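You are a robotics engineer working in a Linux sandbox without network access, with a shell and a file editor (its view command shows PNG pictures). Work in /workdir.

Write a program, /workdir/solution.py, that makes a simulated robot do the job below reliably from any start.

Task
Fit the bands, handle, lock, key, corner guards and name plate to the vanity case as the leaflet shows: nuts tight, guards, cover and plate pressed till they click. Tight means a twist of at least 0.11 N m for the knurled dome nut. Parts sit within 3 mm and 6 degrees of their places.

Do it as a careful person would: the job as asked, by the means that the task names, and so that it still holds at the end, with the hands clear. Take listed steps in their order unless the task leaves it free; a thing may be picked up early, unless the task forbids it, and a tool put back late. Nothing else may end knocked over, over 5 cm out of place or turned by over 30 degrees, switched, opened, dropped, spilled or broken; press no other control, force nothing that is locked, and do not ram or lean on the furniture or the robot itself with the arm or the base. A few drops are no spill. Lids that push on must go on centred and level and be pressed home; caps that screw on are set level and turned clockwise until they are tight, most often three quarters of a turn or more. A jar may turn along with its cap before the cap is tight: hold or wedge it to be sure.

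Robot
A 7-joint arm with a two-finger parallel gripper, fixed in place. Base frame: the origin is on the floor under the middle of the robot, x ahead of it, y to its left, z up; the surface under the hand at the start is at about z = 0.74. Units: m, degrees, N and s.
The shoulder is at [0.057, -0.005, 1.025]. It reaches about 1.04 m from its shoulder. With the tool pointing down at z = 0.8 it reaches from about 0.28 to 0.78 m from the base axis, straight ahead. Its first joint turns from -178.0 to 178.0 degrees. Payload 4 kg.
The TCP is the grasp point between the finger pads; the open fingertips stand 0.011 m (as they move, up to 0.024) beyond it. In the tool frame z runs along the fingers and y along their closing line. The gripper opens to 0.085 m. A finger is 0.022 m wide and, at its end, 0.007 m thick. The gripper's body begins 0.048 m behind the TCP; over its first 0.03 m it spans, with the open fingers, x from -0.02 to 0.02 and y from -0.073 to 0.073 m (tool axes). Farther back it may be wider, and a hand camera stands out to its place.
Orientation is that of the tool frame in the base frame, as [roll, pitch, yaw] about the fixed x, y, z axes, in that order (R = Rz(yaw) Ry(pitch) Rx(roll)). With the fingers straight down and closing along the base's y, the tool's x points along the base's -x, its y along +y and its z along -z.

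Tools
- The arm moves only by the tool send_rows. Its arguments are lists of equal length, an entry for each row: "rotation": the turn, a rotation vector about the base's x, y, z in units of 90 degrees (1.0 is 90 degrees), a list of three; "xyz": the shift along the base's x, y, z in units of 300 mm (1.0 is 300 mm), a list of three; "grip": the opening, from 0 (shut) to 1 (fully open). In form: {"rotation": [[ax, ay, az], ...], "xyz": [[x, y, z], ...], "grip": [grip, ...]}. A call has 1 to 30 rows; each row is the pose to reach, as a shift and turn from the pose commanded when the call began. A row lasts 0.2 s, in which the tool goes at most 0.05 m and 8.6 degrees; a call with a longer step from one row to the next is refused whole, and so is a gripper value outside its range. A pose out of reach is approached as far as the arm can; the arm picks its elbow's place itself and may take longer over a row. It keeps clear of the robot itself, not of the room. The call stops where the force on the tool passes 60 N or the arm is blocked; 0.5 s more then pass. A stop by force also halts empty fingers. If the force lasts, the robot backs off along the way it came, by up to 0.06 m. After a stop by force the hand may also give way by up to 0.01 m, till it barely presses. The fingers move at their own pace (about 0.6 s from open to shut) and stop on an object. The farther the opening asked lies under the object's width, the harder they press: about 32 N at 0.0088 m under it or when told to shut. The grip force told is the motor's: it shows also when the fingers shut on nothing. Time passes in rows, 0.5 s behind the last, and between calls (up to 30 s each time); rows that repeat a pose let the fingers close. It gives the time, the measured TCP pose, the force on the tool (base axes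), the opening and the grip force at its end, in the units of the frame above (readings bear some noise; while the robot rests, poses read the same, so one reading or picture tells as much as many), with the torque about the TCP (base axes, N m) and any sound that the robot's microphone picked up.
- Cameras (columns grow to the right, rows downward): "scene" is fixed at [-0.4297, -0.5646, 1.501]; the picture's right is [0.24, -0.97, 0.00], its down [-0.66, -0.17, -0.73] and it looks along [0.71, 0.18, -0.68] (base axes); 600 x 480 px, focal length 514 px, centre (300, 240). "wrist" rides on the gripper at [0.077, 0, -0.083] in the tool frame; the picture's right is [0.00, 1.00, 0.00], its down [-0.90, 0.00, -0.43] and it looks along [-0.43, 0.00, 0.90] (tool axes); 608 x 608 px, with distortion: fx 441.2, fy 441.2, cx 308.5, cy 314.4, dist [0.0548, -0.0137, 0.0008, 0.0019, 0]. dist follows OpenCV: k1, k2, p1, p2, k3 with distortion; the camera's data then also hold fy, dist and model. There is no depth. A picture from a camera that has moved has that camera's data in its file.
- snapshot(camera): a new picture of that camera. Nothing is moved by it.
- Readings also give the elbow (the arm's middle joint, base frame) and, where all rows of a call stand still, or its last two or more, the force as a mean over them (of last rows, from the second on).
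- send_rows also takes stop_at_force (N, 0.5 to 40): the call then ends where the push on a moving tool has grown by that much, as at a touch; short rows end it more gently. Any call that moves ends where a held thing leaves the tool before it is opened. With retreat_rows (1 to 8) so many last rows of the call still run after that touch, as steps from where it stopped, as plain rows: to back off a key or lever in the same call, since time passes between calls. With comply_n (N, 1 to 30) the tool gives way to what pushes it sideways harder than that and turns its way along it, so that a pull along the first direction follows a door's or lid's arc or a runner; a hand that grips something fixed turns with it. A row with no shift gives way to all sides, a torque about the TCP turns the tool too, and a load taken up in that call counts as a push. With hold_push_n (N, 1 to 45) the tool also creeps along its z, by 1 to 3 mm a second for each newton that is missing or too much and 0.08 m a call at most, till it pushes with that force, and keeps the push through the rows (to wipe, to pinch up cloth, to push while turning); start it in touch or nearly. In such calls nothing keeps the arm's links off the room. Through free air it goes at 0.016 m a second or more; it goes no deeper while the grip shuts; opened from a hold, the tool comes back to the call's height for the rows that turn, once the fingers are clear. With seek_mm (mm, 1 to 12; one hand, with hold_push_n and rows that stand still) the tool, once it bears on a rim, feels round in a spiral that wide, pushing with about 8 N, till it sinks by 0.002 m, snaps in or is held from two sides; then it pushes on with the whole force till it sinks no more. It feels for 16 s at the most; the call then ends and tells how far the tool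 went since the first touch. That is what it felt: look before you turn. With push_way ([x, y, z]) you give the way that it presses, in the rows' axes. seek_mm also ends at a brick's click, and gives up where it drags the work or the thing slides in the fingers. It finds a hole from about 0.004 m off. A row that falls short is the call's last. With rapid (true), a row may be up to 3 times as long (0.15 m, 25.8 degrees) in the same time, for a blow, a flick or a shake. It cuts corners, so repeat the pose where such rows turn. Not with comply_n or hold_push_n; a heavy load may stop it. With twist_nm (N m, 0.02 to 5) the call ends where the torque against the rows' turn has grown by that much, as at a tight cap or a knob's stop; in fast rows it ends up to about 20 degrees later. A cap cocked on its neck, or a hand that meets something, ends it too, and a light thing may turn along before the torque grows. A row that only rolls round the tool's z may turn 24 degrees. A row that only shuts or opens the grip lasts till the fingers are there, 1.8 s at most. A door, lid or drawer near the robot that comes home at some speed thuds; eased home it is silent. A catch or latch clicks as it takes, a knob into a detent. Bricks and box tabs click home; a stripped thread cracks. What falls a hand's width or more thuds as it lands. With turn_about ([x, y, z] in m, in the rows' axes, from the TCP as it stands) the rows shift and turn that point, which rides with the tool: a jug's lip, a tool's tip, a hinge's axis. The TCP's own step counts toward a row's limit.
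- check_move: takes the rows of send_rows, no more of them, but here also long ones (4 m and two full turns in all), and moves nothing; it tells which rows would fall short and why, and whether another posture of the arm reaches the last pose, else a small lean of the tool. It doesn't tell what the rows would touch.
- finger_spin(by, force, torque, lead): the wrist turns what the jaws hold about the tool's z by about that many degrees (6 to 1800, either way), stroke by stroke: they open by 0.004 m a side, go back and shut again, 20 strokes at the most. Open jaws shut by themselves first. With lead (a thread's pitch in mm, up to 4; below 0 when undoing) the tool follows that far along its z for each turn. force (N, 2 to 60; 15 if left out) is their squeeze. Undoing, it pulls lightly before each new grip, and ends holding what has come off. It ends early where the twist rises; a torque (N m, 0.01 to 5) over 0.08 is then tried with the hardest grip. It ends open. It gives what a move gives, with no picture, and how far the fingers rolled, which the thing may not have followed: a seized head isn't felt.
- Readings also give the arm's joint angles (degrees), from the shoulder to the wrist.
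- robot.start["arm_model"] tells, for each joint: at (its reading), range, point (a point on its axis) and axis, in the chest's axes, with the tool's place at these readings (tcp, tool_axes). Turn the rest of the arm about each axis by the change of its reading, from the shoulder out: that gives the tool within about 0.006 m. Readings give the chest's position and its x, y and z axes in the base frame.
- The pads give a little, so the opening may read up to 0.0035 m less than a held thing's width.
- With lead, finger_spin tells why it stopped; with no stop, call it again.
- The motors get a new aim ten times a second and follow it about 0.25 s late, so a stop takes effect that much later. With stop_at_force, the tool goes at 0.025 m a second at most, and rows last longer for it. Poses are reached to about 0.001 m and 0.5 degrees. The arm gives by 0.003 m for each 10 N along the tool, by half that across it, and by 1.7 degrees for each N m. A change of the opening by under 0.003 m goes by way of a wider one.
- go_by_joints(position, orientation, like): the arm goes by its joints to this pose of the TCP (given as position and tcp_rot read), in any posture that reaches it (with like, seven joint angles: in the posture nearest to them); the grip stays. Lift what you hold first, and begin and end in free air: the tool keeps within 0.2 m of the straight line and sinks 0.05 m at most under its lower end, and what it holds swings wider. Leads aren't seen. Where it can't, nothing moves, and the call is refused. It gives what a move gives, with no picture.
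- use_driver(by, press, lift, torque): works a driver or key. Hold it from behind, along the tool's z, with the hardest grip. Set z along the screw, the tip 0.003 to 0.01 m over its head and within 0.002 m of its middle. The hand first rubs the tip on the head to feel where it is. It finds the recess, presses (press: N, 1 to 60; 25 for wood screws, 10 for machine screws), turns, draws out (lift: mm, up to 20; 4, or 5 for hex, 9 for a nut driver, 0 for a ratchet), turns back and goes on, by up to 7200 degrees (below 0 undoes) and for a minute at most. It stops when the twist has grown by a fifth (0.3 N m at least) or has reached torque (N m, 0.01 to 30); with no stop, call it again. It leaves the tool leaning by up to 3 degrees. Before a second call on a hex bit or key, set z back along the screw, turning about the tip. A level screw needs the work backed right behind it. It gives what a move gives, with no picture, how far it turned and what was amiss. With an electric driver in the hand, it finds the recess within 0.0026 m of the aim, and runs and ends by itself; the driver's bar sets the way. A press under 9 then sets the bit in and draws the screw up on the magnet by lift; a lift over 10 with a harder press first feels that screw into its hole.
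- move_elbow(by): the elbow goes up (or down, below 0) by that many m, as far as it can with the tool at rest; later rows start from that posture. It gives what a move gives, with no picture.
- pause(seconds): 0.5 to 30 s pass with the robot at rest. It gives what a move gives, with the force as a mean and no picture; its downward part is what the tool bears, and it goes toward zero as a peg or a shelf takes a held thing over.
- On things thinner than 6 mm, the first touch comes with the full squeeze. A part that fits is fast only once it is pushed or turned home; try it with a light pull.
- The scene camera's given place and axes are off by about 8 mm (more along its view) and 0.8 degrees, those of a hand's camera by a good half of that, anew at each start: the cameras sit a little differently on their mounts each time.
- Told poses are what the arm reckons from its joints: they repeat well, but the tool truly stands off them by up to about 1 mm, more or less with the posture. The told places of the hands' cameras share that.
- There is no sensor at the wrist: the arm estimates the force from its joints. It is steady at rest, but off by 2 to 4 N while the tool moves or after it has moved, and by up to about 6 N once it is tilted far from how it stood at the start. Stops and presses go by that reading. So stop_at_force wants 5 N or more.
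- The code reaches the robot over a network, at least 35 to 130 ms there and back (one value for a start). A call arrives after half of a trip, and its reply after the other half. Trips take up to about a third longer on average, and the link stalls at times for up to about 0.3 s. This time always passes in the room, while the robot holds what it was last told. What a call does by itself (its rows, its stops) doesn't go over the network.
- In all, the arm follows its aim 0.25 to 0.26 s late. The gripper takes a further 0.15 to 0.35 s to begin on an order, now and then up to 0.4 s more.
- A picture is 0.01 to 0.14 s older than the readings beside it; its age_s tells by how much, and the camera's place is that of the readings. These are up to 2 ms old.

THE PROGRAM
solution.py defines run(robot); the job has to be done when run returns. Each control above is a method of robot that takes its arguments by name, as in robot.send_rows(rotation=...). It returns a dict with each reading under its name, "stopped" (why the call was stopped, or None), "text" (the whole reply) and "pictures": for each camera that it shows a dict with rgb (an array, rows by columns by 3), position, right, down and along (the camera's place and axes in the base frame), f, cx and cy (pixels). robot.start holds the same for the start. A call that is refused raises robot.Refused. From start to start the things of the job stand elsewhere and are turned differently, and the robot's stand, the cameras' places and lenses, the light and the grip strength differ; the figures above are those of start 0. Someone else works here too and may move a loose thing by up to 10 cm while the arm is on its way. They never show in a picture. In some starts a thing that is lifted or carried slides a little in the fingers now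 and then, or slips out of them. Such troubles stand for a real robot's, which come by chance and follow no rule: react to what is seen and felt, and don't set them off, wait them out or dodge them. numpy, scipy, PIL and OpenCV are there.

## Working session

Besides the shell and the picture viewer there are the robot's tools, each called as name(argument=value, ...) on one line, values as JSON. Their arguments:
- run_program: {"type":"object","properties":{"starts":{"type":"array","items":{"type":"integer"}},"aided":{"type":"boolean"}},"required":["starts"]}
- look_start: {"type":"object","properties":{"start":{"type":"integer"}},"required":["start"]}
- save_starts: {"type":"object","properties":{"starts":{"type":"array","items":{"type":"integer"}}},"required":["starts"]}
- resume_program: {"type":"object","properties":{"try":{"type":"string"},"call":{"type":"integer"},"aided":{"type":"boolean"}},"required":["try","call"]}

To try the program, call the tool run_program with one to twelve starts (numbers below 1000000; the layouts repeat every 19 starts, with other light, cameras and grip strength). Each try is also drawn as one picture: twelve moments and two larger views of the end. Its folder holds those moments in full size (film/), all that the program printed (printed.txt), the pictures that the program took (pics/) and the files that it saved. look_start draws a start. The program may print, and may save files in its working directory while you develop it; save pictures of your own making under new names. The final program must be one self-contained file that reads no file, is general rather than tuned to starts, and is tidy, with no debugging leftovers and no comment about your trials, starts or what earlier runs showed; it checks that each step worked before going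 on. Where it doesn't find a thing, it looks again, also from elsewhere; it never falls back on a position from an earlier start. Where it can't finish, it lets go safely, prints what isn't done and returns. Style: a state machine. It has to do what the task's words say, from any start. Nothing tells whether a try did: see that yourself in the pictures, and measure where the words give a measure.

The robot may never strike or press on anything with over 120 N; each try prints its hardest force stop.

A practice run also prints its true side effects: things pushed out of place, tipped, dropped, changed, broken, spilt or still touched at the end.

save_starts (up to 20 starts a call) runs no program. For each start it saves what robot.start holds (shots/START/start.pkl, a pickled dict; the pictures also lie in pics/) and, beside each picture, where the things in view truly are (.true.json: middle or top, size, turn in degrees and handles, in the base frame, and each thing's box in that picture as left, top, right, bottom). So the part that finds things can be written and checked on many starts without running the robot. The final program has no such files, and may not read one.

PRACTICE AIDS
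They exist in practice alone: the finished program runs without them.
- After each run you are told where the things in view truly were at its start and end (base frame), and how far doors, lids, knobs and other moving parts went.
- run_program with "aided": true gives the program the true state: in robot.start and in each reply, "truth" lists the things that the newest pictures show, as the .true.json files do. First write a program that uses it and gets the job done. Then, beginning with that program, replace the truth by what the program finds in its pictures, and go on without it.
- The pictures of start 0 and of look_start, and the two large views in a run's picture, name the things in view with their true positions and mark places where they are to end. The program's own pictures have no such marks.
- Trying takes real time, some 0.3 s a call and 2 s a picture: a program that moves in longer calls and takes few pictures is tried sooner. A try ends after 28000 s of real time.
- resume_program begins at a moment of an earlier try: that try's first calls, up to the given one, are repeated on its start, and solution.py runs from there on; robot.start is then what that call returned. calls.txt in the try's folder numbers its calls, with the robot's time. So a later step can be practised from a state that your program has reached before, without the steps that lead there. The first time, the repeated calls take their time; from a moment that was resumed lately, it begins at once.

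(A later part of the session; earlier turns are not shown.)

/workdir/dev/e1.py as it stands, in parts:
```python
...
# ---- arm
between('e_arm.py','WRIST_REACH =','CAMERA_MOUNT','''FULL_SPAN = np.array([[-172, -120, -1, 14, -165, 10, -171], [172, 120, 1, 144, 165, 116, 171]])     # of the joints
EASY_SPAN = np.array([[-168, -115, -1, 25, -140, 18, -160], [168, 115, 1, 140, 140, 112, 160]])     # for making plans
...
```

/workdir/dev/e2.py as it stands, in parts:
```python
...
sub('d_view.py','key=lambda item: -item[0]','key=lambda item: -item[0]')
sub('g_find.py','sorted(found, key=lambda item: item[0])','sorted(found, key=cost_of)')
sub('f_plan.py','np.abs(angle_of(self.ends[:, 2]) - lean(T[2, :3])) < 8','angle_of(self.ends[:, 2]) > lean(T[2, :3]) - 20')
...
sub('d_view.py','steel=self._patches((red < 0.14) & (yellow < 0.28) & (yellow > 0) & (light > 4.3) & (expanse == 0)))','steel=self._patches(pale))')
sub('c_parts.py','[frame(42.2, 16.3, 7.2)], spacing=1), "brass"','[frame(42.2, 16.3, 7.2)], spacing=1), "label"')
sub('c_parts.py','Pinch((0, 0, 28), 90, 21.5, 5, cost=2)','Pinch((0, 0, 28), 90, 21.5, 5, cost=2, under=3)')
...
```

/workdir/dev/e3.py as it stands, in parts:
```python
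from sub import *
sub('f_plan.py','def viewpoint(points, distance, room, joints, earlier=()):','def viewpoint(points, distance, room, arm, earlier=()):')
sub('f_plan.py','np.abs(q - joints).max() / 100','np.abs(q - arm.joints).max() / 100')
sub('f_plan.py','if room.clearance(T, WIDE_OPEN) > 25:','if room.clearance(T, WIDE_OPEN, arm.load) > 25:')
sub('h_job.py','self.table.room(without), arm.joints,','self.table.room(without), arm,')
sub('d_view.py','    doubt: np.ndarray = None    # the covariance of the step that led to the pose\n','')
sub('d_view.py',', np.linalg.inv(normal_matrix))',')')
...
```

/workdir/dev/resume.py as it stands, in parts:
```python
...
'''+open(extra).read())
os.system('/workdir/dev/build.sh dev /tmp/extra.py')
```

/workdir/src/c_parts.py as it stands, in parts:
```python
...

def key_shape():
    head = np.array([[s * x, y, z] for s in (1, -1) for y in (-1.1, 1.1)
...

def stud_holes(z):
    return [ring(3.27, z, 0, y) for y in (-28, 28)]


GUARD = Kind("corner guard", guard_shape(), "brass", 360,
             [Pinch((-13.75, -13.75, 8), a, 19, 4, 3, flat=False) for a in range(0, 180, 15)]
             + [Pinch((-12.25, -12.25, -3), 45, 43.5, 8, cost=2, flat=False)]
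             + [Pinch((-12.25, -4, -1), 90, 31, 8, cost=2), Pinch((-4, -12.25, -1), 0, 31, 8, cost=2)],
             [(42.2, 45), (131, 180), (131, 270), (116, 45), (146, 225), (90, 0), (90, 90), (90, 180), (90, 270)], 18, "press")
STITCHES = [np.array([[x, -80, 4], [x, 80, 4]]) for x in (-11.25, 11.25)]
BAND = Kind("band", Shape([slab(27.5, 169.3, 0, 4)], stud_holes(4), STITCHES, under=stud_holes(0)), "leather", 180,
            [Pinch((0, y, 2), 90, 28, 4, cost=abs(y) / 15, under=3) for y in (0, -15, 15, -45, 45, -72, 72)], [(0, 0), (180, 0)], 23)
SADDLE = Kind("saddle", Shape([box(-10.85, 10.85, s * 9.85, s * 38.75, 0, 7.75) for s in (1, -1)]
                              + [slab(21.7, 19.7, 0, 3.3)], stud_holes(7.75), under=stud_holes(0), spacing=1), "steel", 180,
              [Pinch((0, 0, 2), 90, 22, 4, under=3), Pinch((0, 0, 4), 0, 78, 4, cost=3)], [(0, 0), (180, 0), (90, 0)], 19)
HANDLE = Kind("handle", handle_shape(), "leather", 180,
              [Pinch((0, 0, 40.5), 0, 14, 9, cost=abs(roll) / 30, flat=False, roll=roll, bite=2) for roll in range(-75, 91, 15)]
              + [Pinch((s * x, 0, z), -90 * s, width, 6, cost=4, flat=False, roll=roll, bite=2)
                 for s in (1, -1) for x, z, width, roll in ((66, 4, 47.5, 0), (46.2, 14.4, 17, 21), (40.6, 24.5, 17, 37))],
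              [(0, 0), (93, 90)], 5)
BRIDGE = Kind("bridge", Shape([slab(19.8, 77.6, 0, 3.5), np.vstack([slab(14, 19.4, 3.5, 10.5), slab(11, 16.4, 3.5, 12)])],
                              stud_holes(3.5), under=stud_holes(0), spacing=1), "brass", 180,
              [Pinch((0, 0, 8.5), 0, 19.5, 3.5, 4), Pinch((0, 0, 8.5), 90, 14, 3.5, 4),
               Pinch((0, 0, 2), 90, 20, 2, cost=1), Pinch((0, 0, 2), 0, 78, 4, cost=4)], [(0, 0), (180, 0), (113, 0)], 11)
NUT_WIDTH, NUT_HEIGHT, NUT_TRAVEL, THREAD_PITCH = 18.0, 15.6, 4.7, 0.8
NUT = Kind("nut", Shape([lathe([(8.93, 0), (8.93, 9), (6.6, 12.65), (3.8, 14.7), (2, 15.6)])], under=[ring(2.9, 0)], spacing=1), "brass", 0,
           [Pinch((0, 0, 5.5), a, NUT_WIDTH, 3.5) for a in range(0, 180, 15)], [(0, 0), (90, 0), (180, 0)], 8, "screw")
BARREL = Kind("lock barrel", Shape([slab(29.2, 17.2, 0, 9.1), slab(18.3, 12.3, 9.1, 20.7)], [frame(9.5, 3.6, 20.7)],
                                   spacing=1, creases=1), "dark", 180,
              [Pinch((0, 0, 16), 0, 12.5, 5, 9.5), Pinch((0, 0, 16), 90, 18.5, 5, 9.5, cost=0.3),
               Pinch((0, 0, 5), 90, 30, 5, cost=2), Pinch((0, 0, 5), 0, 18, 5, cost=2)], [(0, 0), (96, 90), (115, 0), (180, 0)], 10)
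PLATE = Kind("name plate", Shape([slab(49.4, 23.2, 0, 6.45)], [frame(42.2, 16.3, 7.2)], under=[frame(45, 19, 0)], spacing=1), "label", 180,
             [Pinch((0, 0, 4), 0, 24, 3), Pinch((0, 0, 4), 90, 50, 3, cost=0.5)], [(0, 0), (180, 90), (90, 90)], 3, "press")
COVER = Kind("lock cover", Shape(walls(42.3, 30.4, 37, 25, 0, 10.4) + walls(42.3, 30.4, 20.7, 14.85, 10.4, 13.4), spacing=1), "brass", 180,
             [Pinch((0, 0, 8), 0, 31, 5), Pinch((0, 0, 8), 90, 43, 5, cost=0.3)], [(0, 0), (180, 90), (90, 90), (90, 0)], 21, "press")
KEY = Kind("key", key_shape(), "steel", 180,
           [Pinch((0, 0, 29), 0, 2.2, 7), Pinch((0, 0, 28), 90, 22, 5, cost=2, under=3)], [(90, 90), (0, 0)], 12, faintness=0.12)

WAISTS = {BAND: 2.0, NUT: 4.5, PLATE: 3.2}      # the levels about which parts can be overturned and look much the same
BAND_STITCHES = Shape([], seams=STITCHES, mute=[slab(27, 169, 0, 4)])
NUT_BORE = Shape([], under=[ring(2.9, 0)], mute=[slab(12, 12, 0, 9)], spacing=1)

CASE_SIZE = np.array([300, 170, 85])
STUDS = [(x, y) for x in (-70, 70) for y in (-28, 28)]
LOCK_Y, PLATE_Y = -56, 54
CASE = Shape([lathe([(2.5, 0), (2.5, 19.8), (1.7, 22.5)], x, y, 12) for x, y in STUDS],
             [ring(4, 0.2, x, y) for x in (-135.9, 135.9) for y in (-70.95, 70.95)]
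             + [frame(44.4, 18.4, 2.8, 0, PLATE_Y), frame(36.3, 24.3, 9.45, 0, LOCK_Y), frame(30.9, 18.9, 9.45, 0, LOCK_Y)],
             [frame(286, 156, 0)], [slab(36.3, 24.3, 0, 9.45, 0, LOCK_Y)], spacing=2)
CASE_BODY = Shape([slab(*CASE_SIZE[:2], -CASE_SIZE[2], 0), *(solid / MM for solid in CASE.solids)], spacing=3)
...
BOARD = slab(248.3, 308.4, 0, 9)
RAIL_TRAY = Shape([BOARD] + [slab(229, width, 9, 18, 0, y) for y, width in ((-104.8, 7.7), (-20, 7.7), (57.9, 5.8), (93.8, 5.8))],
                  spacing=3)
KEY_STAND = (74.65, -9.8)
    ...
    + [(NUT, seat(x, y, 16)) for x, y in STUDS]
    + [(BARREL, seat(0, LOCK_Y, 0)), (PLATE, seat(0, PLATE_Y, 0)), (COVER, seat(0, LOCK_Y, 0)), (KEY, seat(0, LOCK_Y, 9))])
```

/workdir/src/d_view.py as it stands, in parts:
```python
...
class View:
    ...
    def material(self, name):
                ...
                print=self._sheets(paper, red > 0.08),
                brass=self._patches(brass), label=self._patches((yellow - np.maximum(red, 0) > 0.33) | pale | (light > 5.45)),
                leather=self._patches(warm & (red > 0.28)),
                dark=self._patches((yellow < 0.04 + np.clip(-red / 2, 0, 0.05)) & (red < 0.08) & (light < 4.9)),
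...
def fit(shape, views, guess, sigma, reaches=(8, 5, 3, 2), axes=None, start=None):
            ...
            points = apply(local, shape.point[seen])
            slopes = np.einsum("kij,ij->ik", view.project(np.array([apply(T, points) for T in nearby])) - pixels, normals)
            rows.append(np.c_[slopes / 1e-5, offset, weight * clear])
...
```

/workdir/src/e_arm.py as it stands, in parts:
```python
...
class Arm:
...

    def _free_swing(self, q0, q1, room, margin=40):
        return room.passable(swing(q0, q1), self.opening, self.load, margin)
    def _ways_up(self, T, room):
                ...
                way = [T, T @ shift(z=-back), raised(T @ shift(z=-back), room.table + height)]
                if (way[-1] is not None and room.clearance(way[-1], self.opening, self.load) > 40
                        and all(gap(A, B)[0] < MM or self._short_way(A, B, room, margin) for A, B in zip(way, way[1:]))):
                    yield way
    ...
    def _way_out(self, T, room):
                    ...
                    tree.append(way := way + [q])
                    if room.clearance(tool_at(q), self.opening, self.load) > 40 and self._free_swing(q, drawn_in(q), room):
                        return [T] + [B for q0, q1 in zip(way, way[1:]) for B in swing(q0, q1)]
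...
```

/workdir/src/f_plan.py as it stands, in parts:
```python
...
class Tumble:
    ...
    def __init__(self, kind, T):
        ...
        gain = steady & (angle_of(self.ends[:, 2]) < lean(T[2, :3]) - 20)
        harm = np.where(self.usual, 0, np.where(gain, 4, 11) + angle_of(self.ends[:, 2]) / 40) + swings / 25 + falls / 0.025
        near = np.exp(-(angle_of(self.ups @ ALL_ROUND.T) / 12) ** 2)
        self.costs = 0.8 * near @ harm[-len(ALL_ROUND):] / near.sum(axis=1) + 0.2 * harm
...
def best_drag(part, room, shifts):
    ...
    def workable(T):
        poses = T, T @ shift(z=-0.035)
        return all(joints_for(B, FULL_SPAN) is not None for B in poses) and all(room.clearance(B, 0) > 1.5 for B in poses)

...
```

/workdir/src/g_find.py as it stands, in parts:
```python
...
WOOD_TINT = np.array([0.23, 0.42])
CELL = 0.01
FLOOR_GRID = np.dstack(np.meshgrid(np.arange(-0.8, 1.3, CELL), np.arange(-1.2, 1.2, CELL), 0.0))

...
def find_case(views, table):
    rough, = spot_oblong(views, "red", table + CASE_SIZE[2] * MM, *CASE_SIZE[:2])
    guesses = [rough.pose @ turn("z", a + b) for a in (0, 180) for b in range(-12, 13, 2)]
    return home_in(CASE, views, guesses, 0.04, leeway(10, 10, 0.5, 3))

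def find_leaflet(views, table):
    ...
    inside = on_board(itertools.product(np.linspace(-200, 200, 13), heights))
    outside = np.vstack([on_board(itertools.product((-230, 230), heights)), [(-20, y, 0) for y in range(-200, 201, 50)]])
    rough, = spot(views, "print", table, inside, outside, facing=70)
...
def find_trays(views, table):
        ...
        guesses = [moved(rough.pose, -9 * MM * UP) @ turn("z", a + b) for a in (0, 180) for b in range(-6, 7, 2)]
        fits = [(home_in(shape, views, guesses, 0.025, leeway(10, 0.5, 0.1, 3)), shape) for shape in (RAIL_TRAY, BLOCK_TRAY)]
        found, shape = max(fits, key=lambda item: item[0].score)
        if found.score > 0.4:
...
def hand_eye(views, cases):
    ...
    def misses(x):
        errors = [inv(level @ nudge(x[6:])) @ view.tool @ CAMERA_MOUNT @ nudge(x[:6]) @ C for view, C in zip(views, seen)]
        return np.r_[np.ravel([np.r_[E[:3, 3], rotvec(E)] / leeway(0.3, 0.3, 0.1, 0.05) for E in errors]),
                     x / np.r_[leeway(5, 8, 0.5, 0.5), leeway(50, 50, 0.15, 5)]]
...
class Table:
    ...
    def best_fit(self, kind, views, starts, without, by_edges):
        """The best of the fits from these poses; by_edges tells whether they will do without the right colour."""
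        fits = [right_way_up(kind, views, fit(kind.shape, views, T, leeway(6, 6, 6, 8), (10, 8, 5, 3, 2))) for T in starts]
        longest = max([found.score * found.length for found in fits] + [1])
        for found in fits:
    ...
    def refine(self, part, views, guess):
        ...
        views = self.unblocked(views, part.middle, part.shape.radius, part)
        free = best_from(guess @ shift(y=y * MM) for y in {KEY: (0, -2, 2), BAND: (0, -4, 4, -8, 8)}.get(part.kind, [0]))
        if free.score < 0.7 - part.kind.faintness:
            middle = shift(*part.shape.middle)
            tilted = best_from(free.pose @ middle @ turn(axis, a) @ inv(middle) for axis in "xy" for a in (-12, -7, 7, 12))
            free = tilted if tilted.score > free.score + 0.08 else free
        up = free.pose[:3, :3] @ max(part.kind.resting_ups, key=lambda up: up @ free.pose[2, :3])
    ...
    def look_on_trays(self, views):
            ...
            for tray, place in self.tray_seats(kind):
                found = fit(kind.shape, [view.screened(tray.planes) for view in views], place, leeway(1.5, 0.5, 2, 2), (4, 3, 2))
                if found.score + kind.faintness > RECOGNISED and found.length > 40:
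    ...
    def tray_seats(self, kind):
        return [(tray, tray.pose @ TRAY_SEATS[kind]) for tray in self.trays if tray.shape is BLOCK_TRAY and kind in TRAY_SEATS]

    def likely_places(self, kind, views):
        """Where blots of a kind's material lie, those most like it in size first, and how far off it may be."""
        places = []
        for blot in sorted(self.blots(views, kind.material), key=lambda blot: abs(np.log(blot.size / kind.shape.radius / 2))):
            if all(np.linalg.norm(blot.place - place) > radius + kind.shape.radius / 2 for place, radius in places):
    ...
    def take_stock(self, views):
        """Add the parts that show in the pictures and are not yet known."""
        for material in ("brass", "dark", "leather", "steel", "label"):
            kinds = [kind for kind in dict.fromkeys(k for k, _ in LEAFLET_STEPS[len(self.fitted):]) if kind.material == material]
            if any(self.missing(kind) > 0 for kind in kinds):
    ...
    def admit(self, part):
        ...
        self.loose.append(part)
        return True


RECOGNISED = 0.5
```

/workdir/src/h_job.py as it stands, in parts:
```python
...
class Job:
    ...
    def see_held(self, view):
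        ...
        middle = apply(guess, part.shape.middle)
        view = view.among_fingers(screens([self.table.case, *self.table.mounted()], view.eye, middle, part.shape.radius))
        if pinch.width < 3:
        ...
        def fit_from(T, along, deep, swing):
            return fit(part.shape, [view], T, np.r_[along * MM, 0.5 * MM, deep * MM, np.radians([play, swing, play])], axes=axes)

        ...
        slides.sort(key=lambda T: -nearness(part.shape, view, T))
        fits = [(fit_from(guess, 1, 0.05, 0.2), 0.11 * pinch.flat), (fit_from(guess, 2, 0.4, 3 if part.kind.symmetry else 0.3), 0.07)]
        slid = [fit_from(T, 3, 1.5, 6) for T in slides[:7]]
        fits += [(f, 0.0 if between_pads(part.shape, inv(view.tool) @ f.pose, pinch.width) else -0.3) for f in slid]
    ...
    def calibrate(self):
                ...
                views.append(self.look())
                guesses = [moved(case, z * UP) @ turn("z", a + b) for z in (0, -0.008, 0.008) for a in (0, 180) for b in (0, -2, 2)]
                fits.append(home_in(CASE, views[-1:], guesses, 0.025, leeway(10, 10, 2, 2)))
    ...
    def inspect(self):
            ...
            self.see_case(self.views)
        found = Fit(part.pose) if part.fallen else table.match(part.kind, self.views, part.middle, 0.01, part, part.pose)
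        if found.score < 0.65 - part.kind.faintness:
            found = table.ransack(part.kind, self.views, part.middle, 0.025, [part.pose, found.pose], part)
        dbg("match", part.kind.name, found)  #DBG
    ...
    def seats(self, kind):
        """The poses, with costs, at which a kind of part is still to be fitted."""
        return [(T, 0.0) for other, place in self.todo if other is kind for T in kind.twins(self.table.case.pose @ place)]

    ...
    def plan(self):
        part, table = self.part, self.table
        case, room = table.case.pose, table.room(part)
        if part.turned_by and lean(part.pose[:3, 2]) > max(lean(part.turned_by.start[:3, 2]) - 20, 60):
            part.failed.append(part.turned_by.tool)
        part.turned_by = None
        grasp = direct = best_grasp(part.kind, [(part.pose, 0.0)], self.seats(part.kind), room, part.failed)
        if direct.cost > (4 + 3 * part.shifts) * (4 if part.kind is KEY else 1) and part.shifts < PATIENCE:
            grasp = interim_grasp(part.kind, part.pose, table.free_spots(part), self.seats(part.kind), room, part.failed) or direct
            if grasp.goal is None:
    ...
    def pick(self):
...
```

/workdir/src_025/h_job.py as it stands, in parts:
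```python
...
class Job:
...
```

```bash
cd /workdir && dev/build.sh final && cp solution.py /tmp/before_tidy.py && cat > /tmp/tidy.py <<'EOF'
import sys; sys.path.insert(0,'/workdir/dev')
from sub import *
between('c_parts.py','GUARD = Kind(','WAISTS =','''STITCHES = [np.array([[x, -80, 4], [x, 80, 4]]) for x in (-11.25, 11.25)]
NUT_WIDTH, NUT_HEIGHT, NUT_TRAVEL, THREAD_PITCH = 18.0, 15.6, 4.7, 0.8

GUARD = Kind(
    "corner guard", guard_shape(), "brass", 360,
    pinches=[Pinch((-13.75, -13.75, 8), a, 19, 4, 3, flat=False) for a in range(0, 180, 15)]
    + [Pinch((-12.25, -12.25, -3), 45, 43.5, 8, cost=2, flat=False)]
    + [Pinch((-12.25, -4, -1), 90, 31, 8, cost=2), Pinch((-4, -12.25, -1), 0, 31, 8, cost=2)],
    rests=[(42.2, 45), (131, 180), (131, 270), (116, 45), (146, 225), (90, 0), (90, 90), (90, 180), (90, 270)],
    entry=18, fastening="press")
BAND = Kind(
    "band", Shape([slab(27.5, 169.3, 0, 4)], stud_holes(4), STITCHES, under=stud_holes(0)), "leather", 180,
    pinches=[Pinch((0, y, 2), 90, 28, 4, cost=abs(y) / 15, under=3) for y in (0, -15, 15, -45, 45, -72, 72)],
    rests=[(0, 0), (180, 0)], entry=23)
SADDLE = Kind(
    "saddle", saddle_shape(), "steel", 180,
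    pinches=[Pinch((0, 0, 2), 90, 22, 4, under=3), Pinch((0, 0, 4), 0, 78, 4, cost=3)],
    rests=[(0, 0), (180, 0), (90, 0)], entry=19)
HANDLE = Kind(
    "handle", handle_shape(), "leather", 180,
    pinches=[Pinch((0, 0, 40.5), 0, 14, 9, cost=abs(a) / 30, flat=False, roll=a, bite=2) for a in range(-75, 91, 15)]
    + [Pinch((s * x, 0, z), -90 * s, width, 6, cost=4, flat=False, roll=a, bite=2)
       for s in (1, -1) for x, z, width, a in ((66, 4, 47.5, 0), (46.2, 14.4, 17, 21), (40.6, 24.5, 17, 37))],
    rests=[(0, 0), (93, 90)], entry=5)
BRIDGE = Kind(
    "bridge", bridge_shape(), "brass", 180,
    pinches=[Pinch((0, 0, 8.5), 0, 19.5, 3.5, 4), Pinch((0, 0, 8.5), 90, 14, 3.5, 4),
             Pinch((0, 0, 2), 90, 20, 2, cost=1), Pinch((0, 0, 2), 0, 78, 4, cost=4)],
    rests=[(0, 0), (180, 0), (113, 0)], entry=11)
NUT = Kind(
    "nut", nut_shape(), "brass", 0,
    pinches=[Pinch((0, 0, 5.5), a, NUT_WIDTH, 3.5) for a in range(0, 180, 15)],
    rests=[(0, 0), (90, 0), (180, 0)], entry=8, fastening="screw")
BARREL = Kind(
    "lock barrel", barrel_shape(), "dark", 180,
    pinches=[Pinch((0, 0, 16), 0, 12.5, 5, 9.5), Pinch((0, 0, 16), 90, 18.5, 5, 9.5, cost=0.3),
             Pinch((0, 0, 5), 90, 30, 5, cost=2), Pinch((0, 0, 5), 0, 18, 5, cost=2)],
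    rests=[(0, 0), (96, 90), (115, 0), (180, 0)], entry=10)
PLATE = Kind(
    "name plate", plate_shape(), "label", 180,
    pinches=[Pinch((0, 0, 4), 0, 24, 3), Pinch((0, 0, 4), 90, 50, 3, cost=0.5)],
    rests=[(0, 0), (180, 90), (90, 90)], entry=3, fastening="press")
COVER = Kind(
    "lock cover", cover_shape(), "brass", 180,
    pinches=[Pinch((0, 0, 8), 0, 31, 5), Pinch((0, 0, 8), 90, 43, 5, cost=0.3)],
    rests=[(0, 0), (180, 90), (90, 90), (90, 0)], entry=21, fastening="press")
KEY = Kind(
    "key", key_shape(), "steel", 180,
    pinches=[Pinch((0, 0, 29), 0, 2.2, 7), Pinch((0, 0, 28), 90, 22, 5, cost=2, under=3)],
    rests=[(90, 90), (0, 0)], entry=12, faintness=0.12)

''')
between('c_parts.py','def key_shape():','STITCHES = [np','''def stud_holes(z):
    return [ring(3.27, z, 0, y) for y in (-28, 28)]


def saddle_shape():
    ends = [box(-10.85, 10.85, s * 9.85, s * 38.75, 0, 7.75) for s in (1, -1)]
    return Shape(ends + [slab(21.7, 19.7, 0, 3.3)], stud_holes(7.75), under=stud_holes(0), spacing=1)


def bridge_shape():
    knob = np.vstack([slab(14, 19.4, 3.5, 10.5), slab(11, 16.4, 3.5, 12)])
    return Shape([slab(19.8, 77.6, 0, 3.5), knob], stud_holes(3.5), under=stud_holes(0), spacing=1)


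def nut_shape():
    dome = lathe([(8.93, 0), (8.93, 9), (6.6, 12.65), (3.8, 14.7), (2, 15.6)])
    return Shape([dome], under=[ring(2.9, 0)], spacing=1)


def barrel_shape():
    solids = [slab(29.2, 17.2, 0, 9.1), slab(18.3, 12.3, 9.1, 20.7)]
    return Shape(solids, [frame(9.5, 3.6, 20.7)], spacing=1, creases=1)


def plate_shape():
    return Shape([slab(49.4, 23.2, 0, 6.45)], [frame(42.2, 16.3, 7.2)], under=[frame(45, 19, 0)], spacing=1)


def cover_shape():
    return Shape(walls(42.3, 30.4, 37, 25, 0, 10.4) + walls(42.3, 30.4, 20.7, 14.85, 10.4, 13.4), spacing=1)


def key_shape():
    head = np.array([[s * x, y, z] for s in (1, -1) for y in (-1.1, 1.1)
                     for x, z in ((3.4, 15.7), (10.7, 23.3), (10.7, 32.3), (7.2, 35.9))])
    return Shape([head, slab(6.8, 2.2, 0.8, 15.7)], spacing=1, creases=1)


''')
f='c_parts.py'
sub(f,'''             + [frame(44.4, 18.4, 2.8, 0, PLATE_Y), frame(36.3, 24.3, 9.45, 0, LOCK_Y), frame(30.9, 18.9, 9.45, 0, LOCK_Y)],''',
'''             + [frame(44.4, 18.4, 2.8, 0, PLATE_Y)]
             + [frame(36.3, 24.3, 9.45, 0, LOCK_Y), frame(30.9, 18.9, 9.45, 0, LOCK_Y)],''')
sub(f,'''RAIL_TRAY = Shape([BOARD] + [slab(229, width, 9, 18, 0, y) for y, width in ((-104.8, 7.7), (-20, 7.7), (57.9, 5.8), (93.8, 5.8))],
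                  spacing=3)''','''RAILS = [slab(229, width, 9, 18, 0, y) for y, width in ((-104.8, 7.7), (-20, 7.7), (57.9, 5.8), (93.8, 5.8))]
RAIL_TRAY = Shape([BOARD, *RAILS], spacing=3)''')
sub(f,'''    + [(BARREL, seat(0, LOCK_Y, 0)), (PLATE, seat(0, PLATE_Y, 0)), (COVER, seat(0, LOCK_Y, 0)), (KEY, seat(0, LOCK_Y, 9))])''',
'''    + [(BARREL, seat(0, LOCK_Y, 0))]
    + [(PLATE, seat(0, PLATE_Y, 0)), (COVER, seat(0, LOCK_Y, 0))]
    + [(KEY, seat(0, LOCK_Y, 9))])''')
f='d_view.py'
sub(f,'''brass=self._patches(brass), label=self''','''brass=self._patches(brass),
                label=self''')
sub(f,'''            slopes = np.einsum("kij,ij->ik", view.project(np.array([apply(T, points) for T in nearby])) - pixels, normals)''',
'''            moves = view.project(np.array([apply(T, points) for T in nearby])) - pixels
            slopes = np.einsum("kij,ij->ik", moves, normals)''')
f='e_arm.py'
sub(f,'''                if (way[-1] is not None and room.clearance(way[-1], self.opening, self.load) > 40
                        and all(gap(A, B)[0] < MM or self._short_way(A, B, room, margin) for A, B in zip(way, way[1:]))):''',
'''                if way[-1] is None or not self._in_free_air(way[-1], room):
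                    continue
                if all(gap(A, B)[0] < MM or self._short_way(A, B, room, margin) for A, B in zip(way, way[1:])):''')
sub(f,'''    def _free_swing(self''','''    def _in_free_air(self, T, room):
        return room.clearance(T, self.opening, self.load) > 40

    def _free_swing(self''')
sub(f,'''room.clearance(tool_at(q), self.opening, self.load) > 40 and''','''self._in_free_air(tool_at(q), room) and''')
f='f_plan.py'
sub(f,'''angle_of(self.ends[:, 2]) / 40) + swings / 25 + falls / 0.025''','''angle_of(self.ends[:, 2]) / 40)
        harm = harm + swings / 25 + falls / 0.025''')
sub(f,'''        return all(joints_for(B, FULL_SPAN) is not None for B in poses) and all(room.clearance(B, 0) > 1.5 for B in poses)''',
'''        return (all(joints_for(B, FULL_SPAN) is not None for B in poses)
                and all(room.clearance(B, 0) > 1.5 for B in poses))''')
f='g_find.py'
sub(f,'''    outside = np.vstack([on_board(itertools.product((-230, 230), heights)), [(-20, y, 0) for y in range(-200, 201, 50)]])''',
'''    before = [(-20, y, 0) for y in range(-200, 201, 50)]
    outside = np.vstack([on_board(itertools.product((-230, 230), heights)), before])''')
sub(f,'''leeway(10, 0.5, 0.1, 3)), shape) for shape''','''leeway(10, 0.5, 0.1, 3)), shape)
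                for shape''')
sub(f,'''nudge(x[:6]) @ C for view, C''','''nudge(x[:6]) @ C
                  for view, C''')
sub(f,'''(10, 8, 5, 3, 2))) for T in starts]''','''(10, 8, 5, 3, 2)))
                for T in starts]''')
sub(f,'''        free = best_from(guess @ shift(y=y * MM) for y in {KEY: (0, -2, 2), BAND: (0, -4, 4, -8, 8)}.get(part.kind, [0]))''',
'''        offsets = {KEY: (0, -2, 2), BAND: (0, -4, 4, -8, 8)}.get(part.kind, [0])
        free = best_from(guess @ shift(y=y * MM) for y in offsets)''')
sub(f,'''@ inv(middle) for axis in "xy"''','''@ inv(middle)
                               for axis in "xy"''')
sub(f,'''                found = fit(kind.shape, [view.screened(tray.planes) for view in views], place, leeway(1.5, 0.5, 2, 2), (4, 3, 2))''',
'''                seen = [view.screened(tray.planes) for view in views]
                found = fit(kind.shape, seen, place, leeway(1.5, 0.5, 2, 2), (4, 3, 2))''')
sub(f,'''TRAY_SEATS[kind]) for tray in self.trays if''','''TRAY_SEATS[kind])
                for tray in self.trays if''')
sub(f,'''        places = []
        for blot in sorted(self.blots(views, kind.material), key''','''        places, blots = [], self.blots(views, kind.material)
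        for blot in sorted(blots, key''')
sub(f,'''        for material in ("brass", "dark", "leather", "steel", "label"):
            kinds = [kind for kind in dict.fromkeys(k for k, _ in LEAFLET_STEPS[len(self.fitted):]) if kind.material == material]''',
'''        wanted = dict.fromkeys(kind for kind, _ in LEAFLET_STEPS[len(self.fitted):])
        for material in ("brass", "dark", "leather", "steel", "label"):
            kinds = [kind for kind in wanted if kind.material == material]''')
sub(f,'''        return True


RECOGNISED = 0.5
''','''        return True

''')
sub(f,'''CELL = 0.01
''','''RECOGNISED = 0.5        # the score from which a fit is taken for a part
CELL = 0.01
''')
f='h_job.py'
sub(f,'''        view = view.among_fingers(screens([self.table.case, *self.table.mounted()], view.eye, middle, part.shape.radius))''',
'''        others = [self.table.case, *self.table.mounted()]
        view = view.among_fingers(screens(others, view.eye, middle, part.shape.radius))''')
sub(f,'''            return fit(part.shape, [view], T, np.r_[along * MM, 0.5 * MM, deep * MM, np.radians([play, swing, play])], axes=axes)''',
'''            sigma = np.r_[along * MM, 0.5 * MM, deep * MM, np.radians([play, swing, play])]
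            return fit(part.shape, [view], T, sigma, axes=axes)''')
sub(f,'''0.11 * pinch.flat), (fit_from''','''0.11 * pinch.flat),
                (fit_from''')
sub(f,'''turn("z", a + b) for z in (0, -0.008''','''turn("z", a + b)
                           for z in (0, -0.008''')
sub(f,'''        found = Fit(part.pose) if part.fallen else table.match(part.kind, self.views, part.middle, 0.01, part, part.pose)''',
'''        found = Fit(part.pose)
        if not part.fallen:
            found = table.match(part.kind, self.views, part.middle, 0.01, part, part.pose)''')
sub(f,'''        return [(T, 0.0) for other, place in self.todo if other is kind for T in kind.twins(self.table.case.pose @ place)]''',
'''        case = self.table.case.pose
        return [(T, 0.0) for other, place in self.todo if other is kind for T in kind.twins(case @ place)]''')
sub(f,'''        case, room = table.case.pose, table.room(part)
        if part.turned_by''','''        seats, room = self.seats(part.kind), table.room(part)
        if part.turned_by''')
sub(f,'''[(part.pose, 0.0)], self.seats(part.kind), room, part.failed)''','''[(part.pose, 0.0)], seats, room, part.failed)''')
sub(f,'''table.free_spots(part), self.seats(part.kind), room, part.failed) or''','''table.free_spots(part), seats, room, part.failed) or''')
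sub(f,'''        share, length = agreement(part.shape, table.unblocked([view], part.middle, part.shape.radius, part), found.pose, 2)''',
'''        seen = table.unblocked([view], part.middle, part.shape.radius, part)
        share, length = agreement(part.shape, seen, found.pose, 2)''')
sub(f,'''        overlap = (apply(part.pose, part.shape.corners)[:, 2].max() - apply(take, corners_of(hand_boxes(width)))[:, 2].min()) / MM''',
'''        tips = apply(take, corners_of(hand_boxes(width)))[:, 2].min()
        overlap = (apply(part.pose, part.shape.corners)[:, 2].max() - tips) / MM''')
sub(f,'''        self.let_go(next((spare for spare in (26, 18, 11) if room.clearance(arm.pose, min(width + spare, WIDE_OPEN)) > 0.3), LET_GO))''',
'''        spares = [spare for spare in (26, 18, 11) if room.clearance(arm.pose, min(width + spare, WIDE_OPEN)) > 0.3]
        self.let_go(max(spares, default=LET_GO))''')
EOF
python3 /tmp/tidy.py && dev/build.sh final && awk 'length>120{print FILENAME":"NR": "length}' solution.py; python3 -m pyflakes solution.py 2>&1 | head; python3 -m pycodestyle --max-line-length=120 solution.py 2>&1 | head
cat > /tmp/cmp.py <<'EOF'
import importlib.util, numpy as np, sys
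def load(p,n):
    s=importlib.util.spec_from_file_location(n,p); m=importlib.util.module_from_spec(s); sys.modules[n]=m; s.loader.exec_module(m); return m
a=load('/tmp/before_tidy.py','a'); b=load('/workdir/solution.py','b')
def same(x,y):
    if isinstance(x,np.ndarray): return x.shape==y.shape and np.array_equal(x,y)
    if isinstance(x,(list,tuple)): return len(x)==len(y) and all(same(p,q) for p,q in zip(x,y))
    if hasattr(x,'__dict__'): return all(same(v,getattr(y,k)) for k,v in vars(x).items())
    return x==y
for n,v in vars(a).items():
    if isinstance(v,(a.Kind,a.Shape)): print(n,same(v,getattr(b,n)),end='; ')
print(same(a.LEAFLET_STEPS,b.LEAFLET_STEPS))
EOF
./py /tmp/cmp.py
```

```text
2519 solution.py
2593 solution.py
solution.py:2530: 122
python3.13: No module named pyflakes
python3.13: No module named pycodestyle
GUARD True; BAND True; SADDLE True; HANDLE True; BRIDGE True; NUT True; BARREL True; PLATE True; COVER True; KEY True; BAND_STITCHES True; NUT_BORE True; CASE True; CASE_BODY True; RAIL_TRAY True; KEY_RACK True; BLOCK_TRAY True; LEAFLET True; LEAFLET_STAND True; ROBOT_STAND True; True
```

```bash
cd /workdir && cat > /tmp/t.py <<'EOF'
import sys; sys.path.insert(0,'/workdir/dev')
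from sub import *
sub('h_job.py','''            if part.kind is KEY and self.reviews < 3 and (found.score < 0.4 or gap(off, np.eye(4))[1] > TOLERANCE[1] - 1):''',
'''            askew = gap(off, np.eye(4))[1] > TOLERANCE[1] - 1
            if part.kind is KEY and (askew or found.score < 0.4) and self.reviews < 3:''')
EOF
python3 /tmp/t.py; grep -n "case" src/h_job.py | sed -n '/def plan/,+3p'; sed -n '/def plan/,/return State.PICK/p' src/h_job.py | grep -n "case"; grep -n -B3 -A3 'label=self' src/d_view.py; grep -n -B2 -A3 'harm = harm' src/f_plan.py; tail -5 src/g_find.py
cat > /tmp/undef.py <<'EOF'
# crude check for undefined / unused names
import ast, builtins, symtable, sys
src=open('/workdir/solution.py').read()
top=symtable.symtable(src,'s','exec')
g={s.get_name() for s in top.get_symbols() if s.is_assigned() or s.is_imported() or s.is_namespace()}
used=set()
def walk(t):
    for s in t.get_symbols():
        if s.is_referenced() and s.is_global():
            used.add(s.get_name())
            if s.get_name() not in g and not hasattr(builtins,s.get_name()): print('UNDEF',t.get_name(),s.get_name())
    for c in t.get_children(): walk(c)
walk(top)
print('unused globals',g-used)
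tree=ast.parse(src)
attrs={n.attr for n in ast.walk(tree) if isinstance(n,ast.Attribute)}
for c in tree.body:
    if isinstance(c,ast.ClassDef):
        print(c.name,[f.name for f in c.body if isinstance(f,ast.FunctionDef) and f.name not in attrs and not f.name.startswith('__')])
for f in ast.walk(tree):
    if isinstance(f,ast.FunctionDef):
        st={n.id for n in ast.walk(f) if isinstance(n,ast.Name) and isinstance(n.ctx,ast.Store)}|{a.arg for a in f.args.args}
        ld={n.id for n in ast.walk(f) if isinstance(n,ast.Name) and isinstance(n.ctx,ast.Load)}
        if st-ld-{'_','self'}: print('unused local',f.name,st-ld-{'_','self'})
EOF
dev/build.sh final; python3 /tmp/undef.py; cp /tmp/undef.py dev/undef.py; dev/build.sh dev; rm -rf src_028; cp -r src src_028; df -h /workdir | tail -1; du -sh runs
```

```text
154-                table=green & (red > -0.3) & (light > 4.2), red=np.uint8(red - yellow > 0.27), wood=np.uint8(warm),
155-                print=self._sheets(paper, red > 0.08),
156-                brass=self._patches(brass),
157:                label=self._patches((yellow - np.maximum(red, 0) > 0.33) | pale | (light > 5.45)),
158-                leather=self._patches(warm & (red > 0.28)),
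159-                dark=self._patches((yellow < 0.04 + np.clip(-red / 2, 0, 0.05)) & (red < 0.08) & (light < 4.9)),
160-                dim=self._patches((yellow < 0.26) & (red < 0.08) & (light < 4.2)), steel=self._patches(pale))
156-        gain = steady & (angle_of(self.ends[:, 2]) < lean(T[2, :3]) - 20)
157-        harm = np.where(self.usual, 0, np.where(gain, 4, 11) + angle_of(self.ends[:, 2]) / 40)
158:        harm = harm + swings / 25 + falls / 0.025
159-        near = np.exp(-(angle_of(self.ups @ ALL_ROUND.T) / 12) ** 2)
160-        self.costs = 0.8 * near @ harm[-len(ALL_ROUND):] / near.sum(axis=1) + 0.2 * harm
161-        self.feet = (self.ups @ kind.shape.corners.T).min(axis=1)
        self.loose.append(part)
        return True



2594 solution.py
unused globals {'BRIDGE', 'run'}
Shape []
Pinch []
Kind []
View []
Fit []
Thing []
Room []
Setback []
Arm []
Grasp []
Tumble []
Part []
Blot []
Table []
State []
Job ['survey', 'calibrate', 'choose', 'search', 'inspect', 'plan', 'drag', 'pick', 'set_aside', 'align', 'insert', 'press', 'screw', 'tighten', 'verify', 'review', 'recover', 'finish']
2701 solution.py
/dev/vda        252G  7.7G   74G  10% /
6.2G	runs
```

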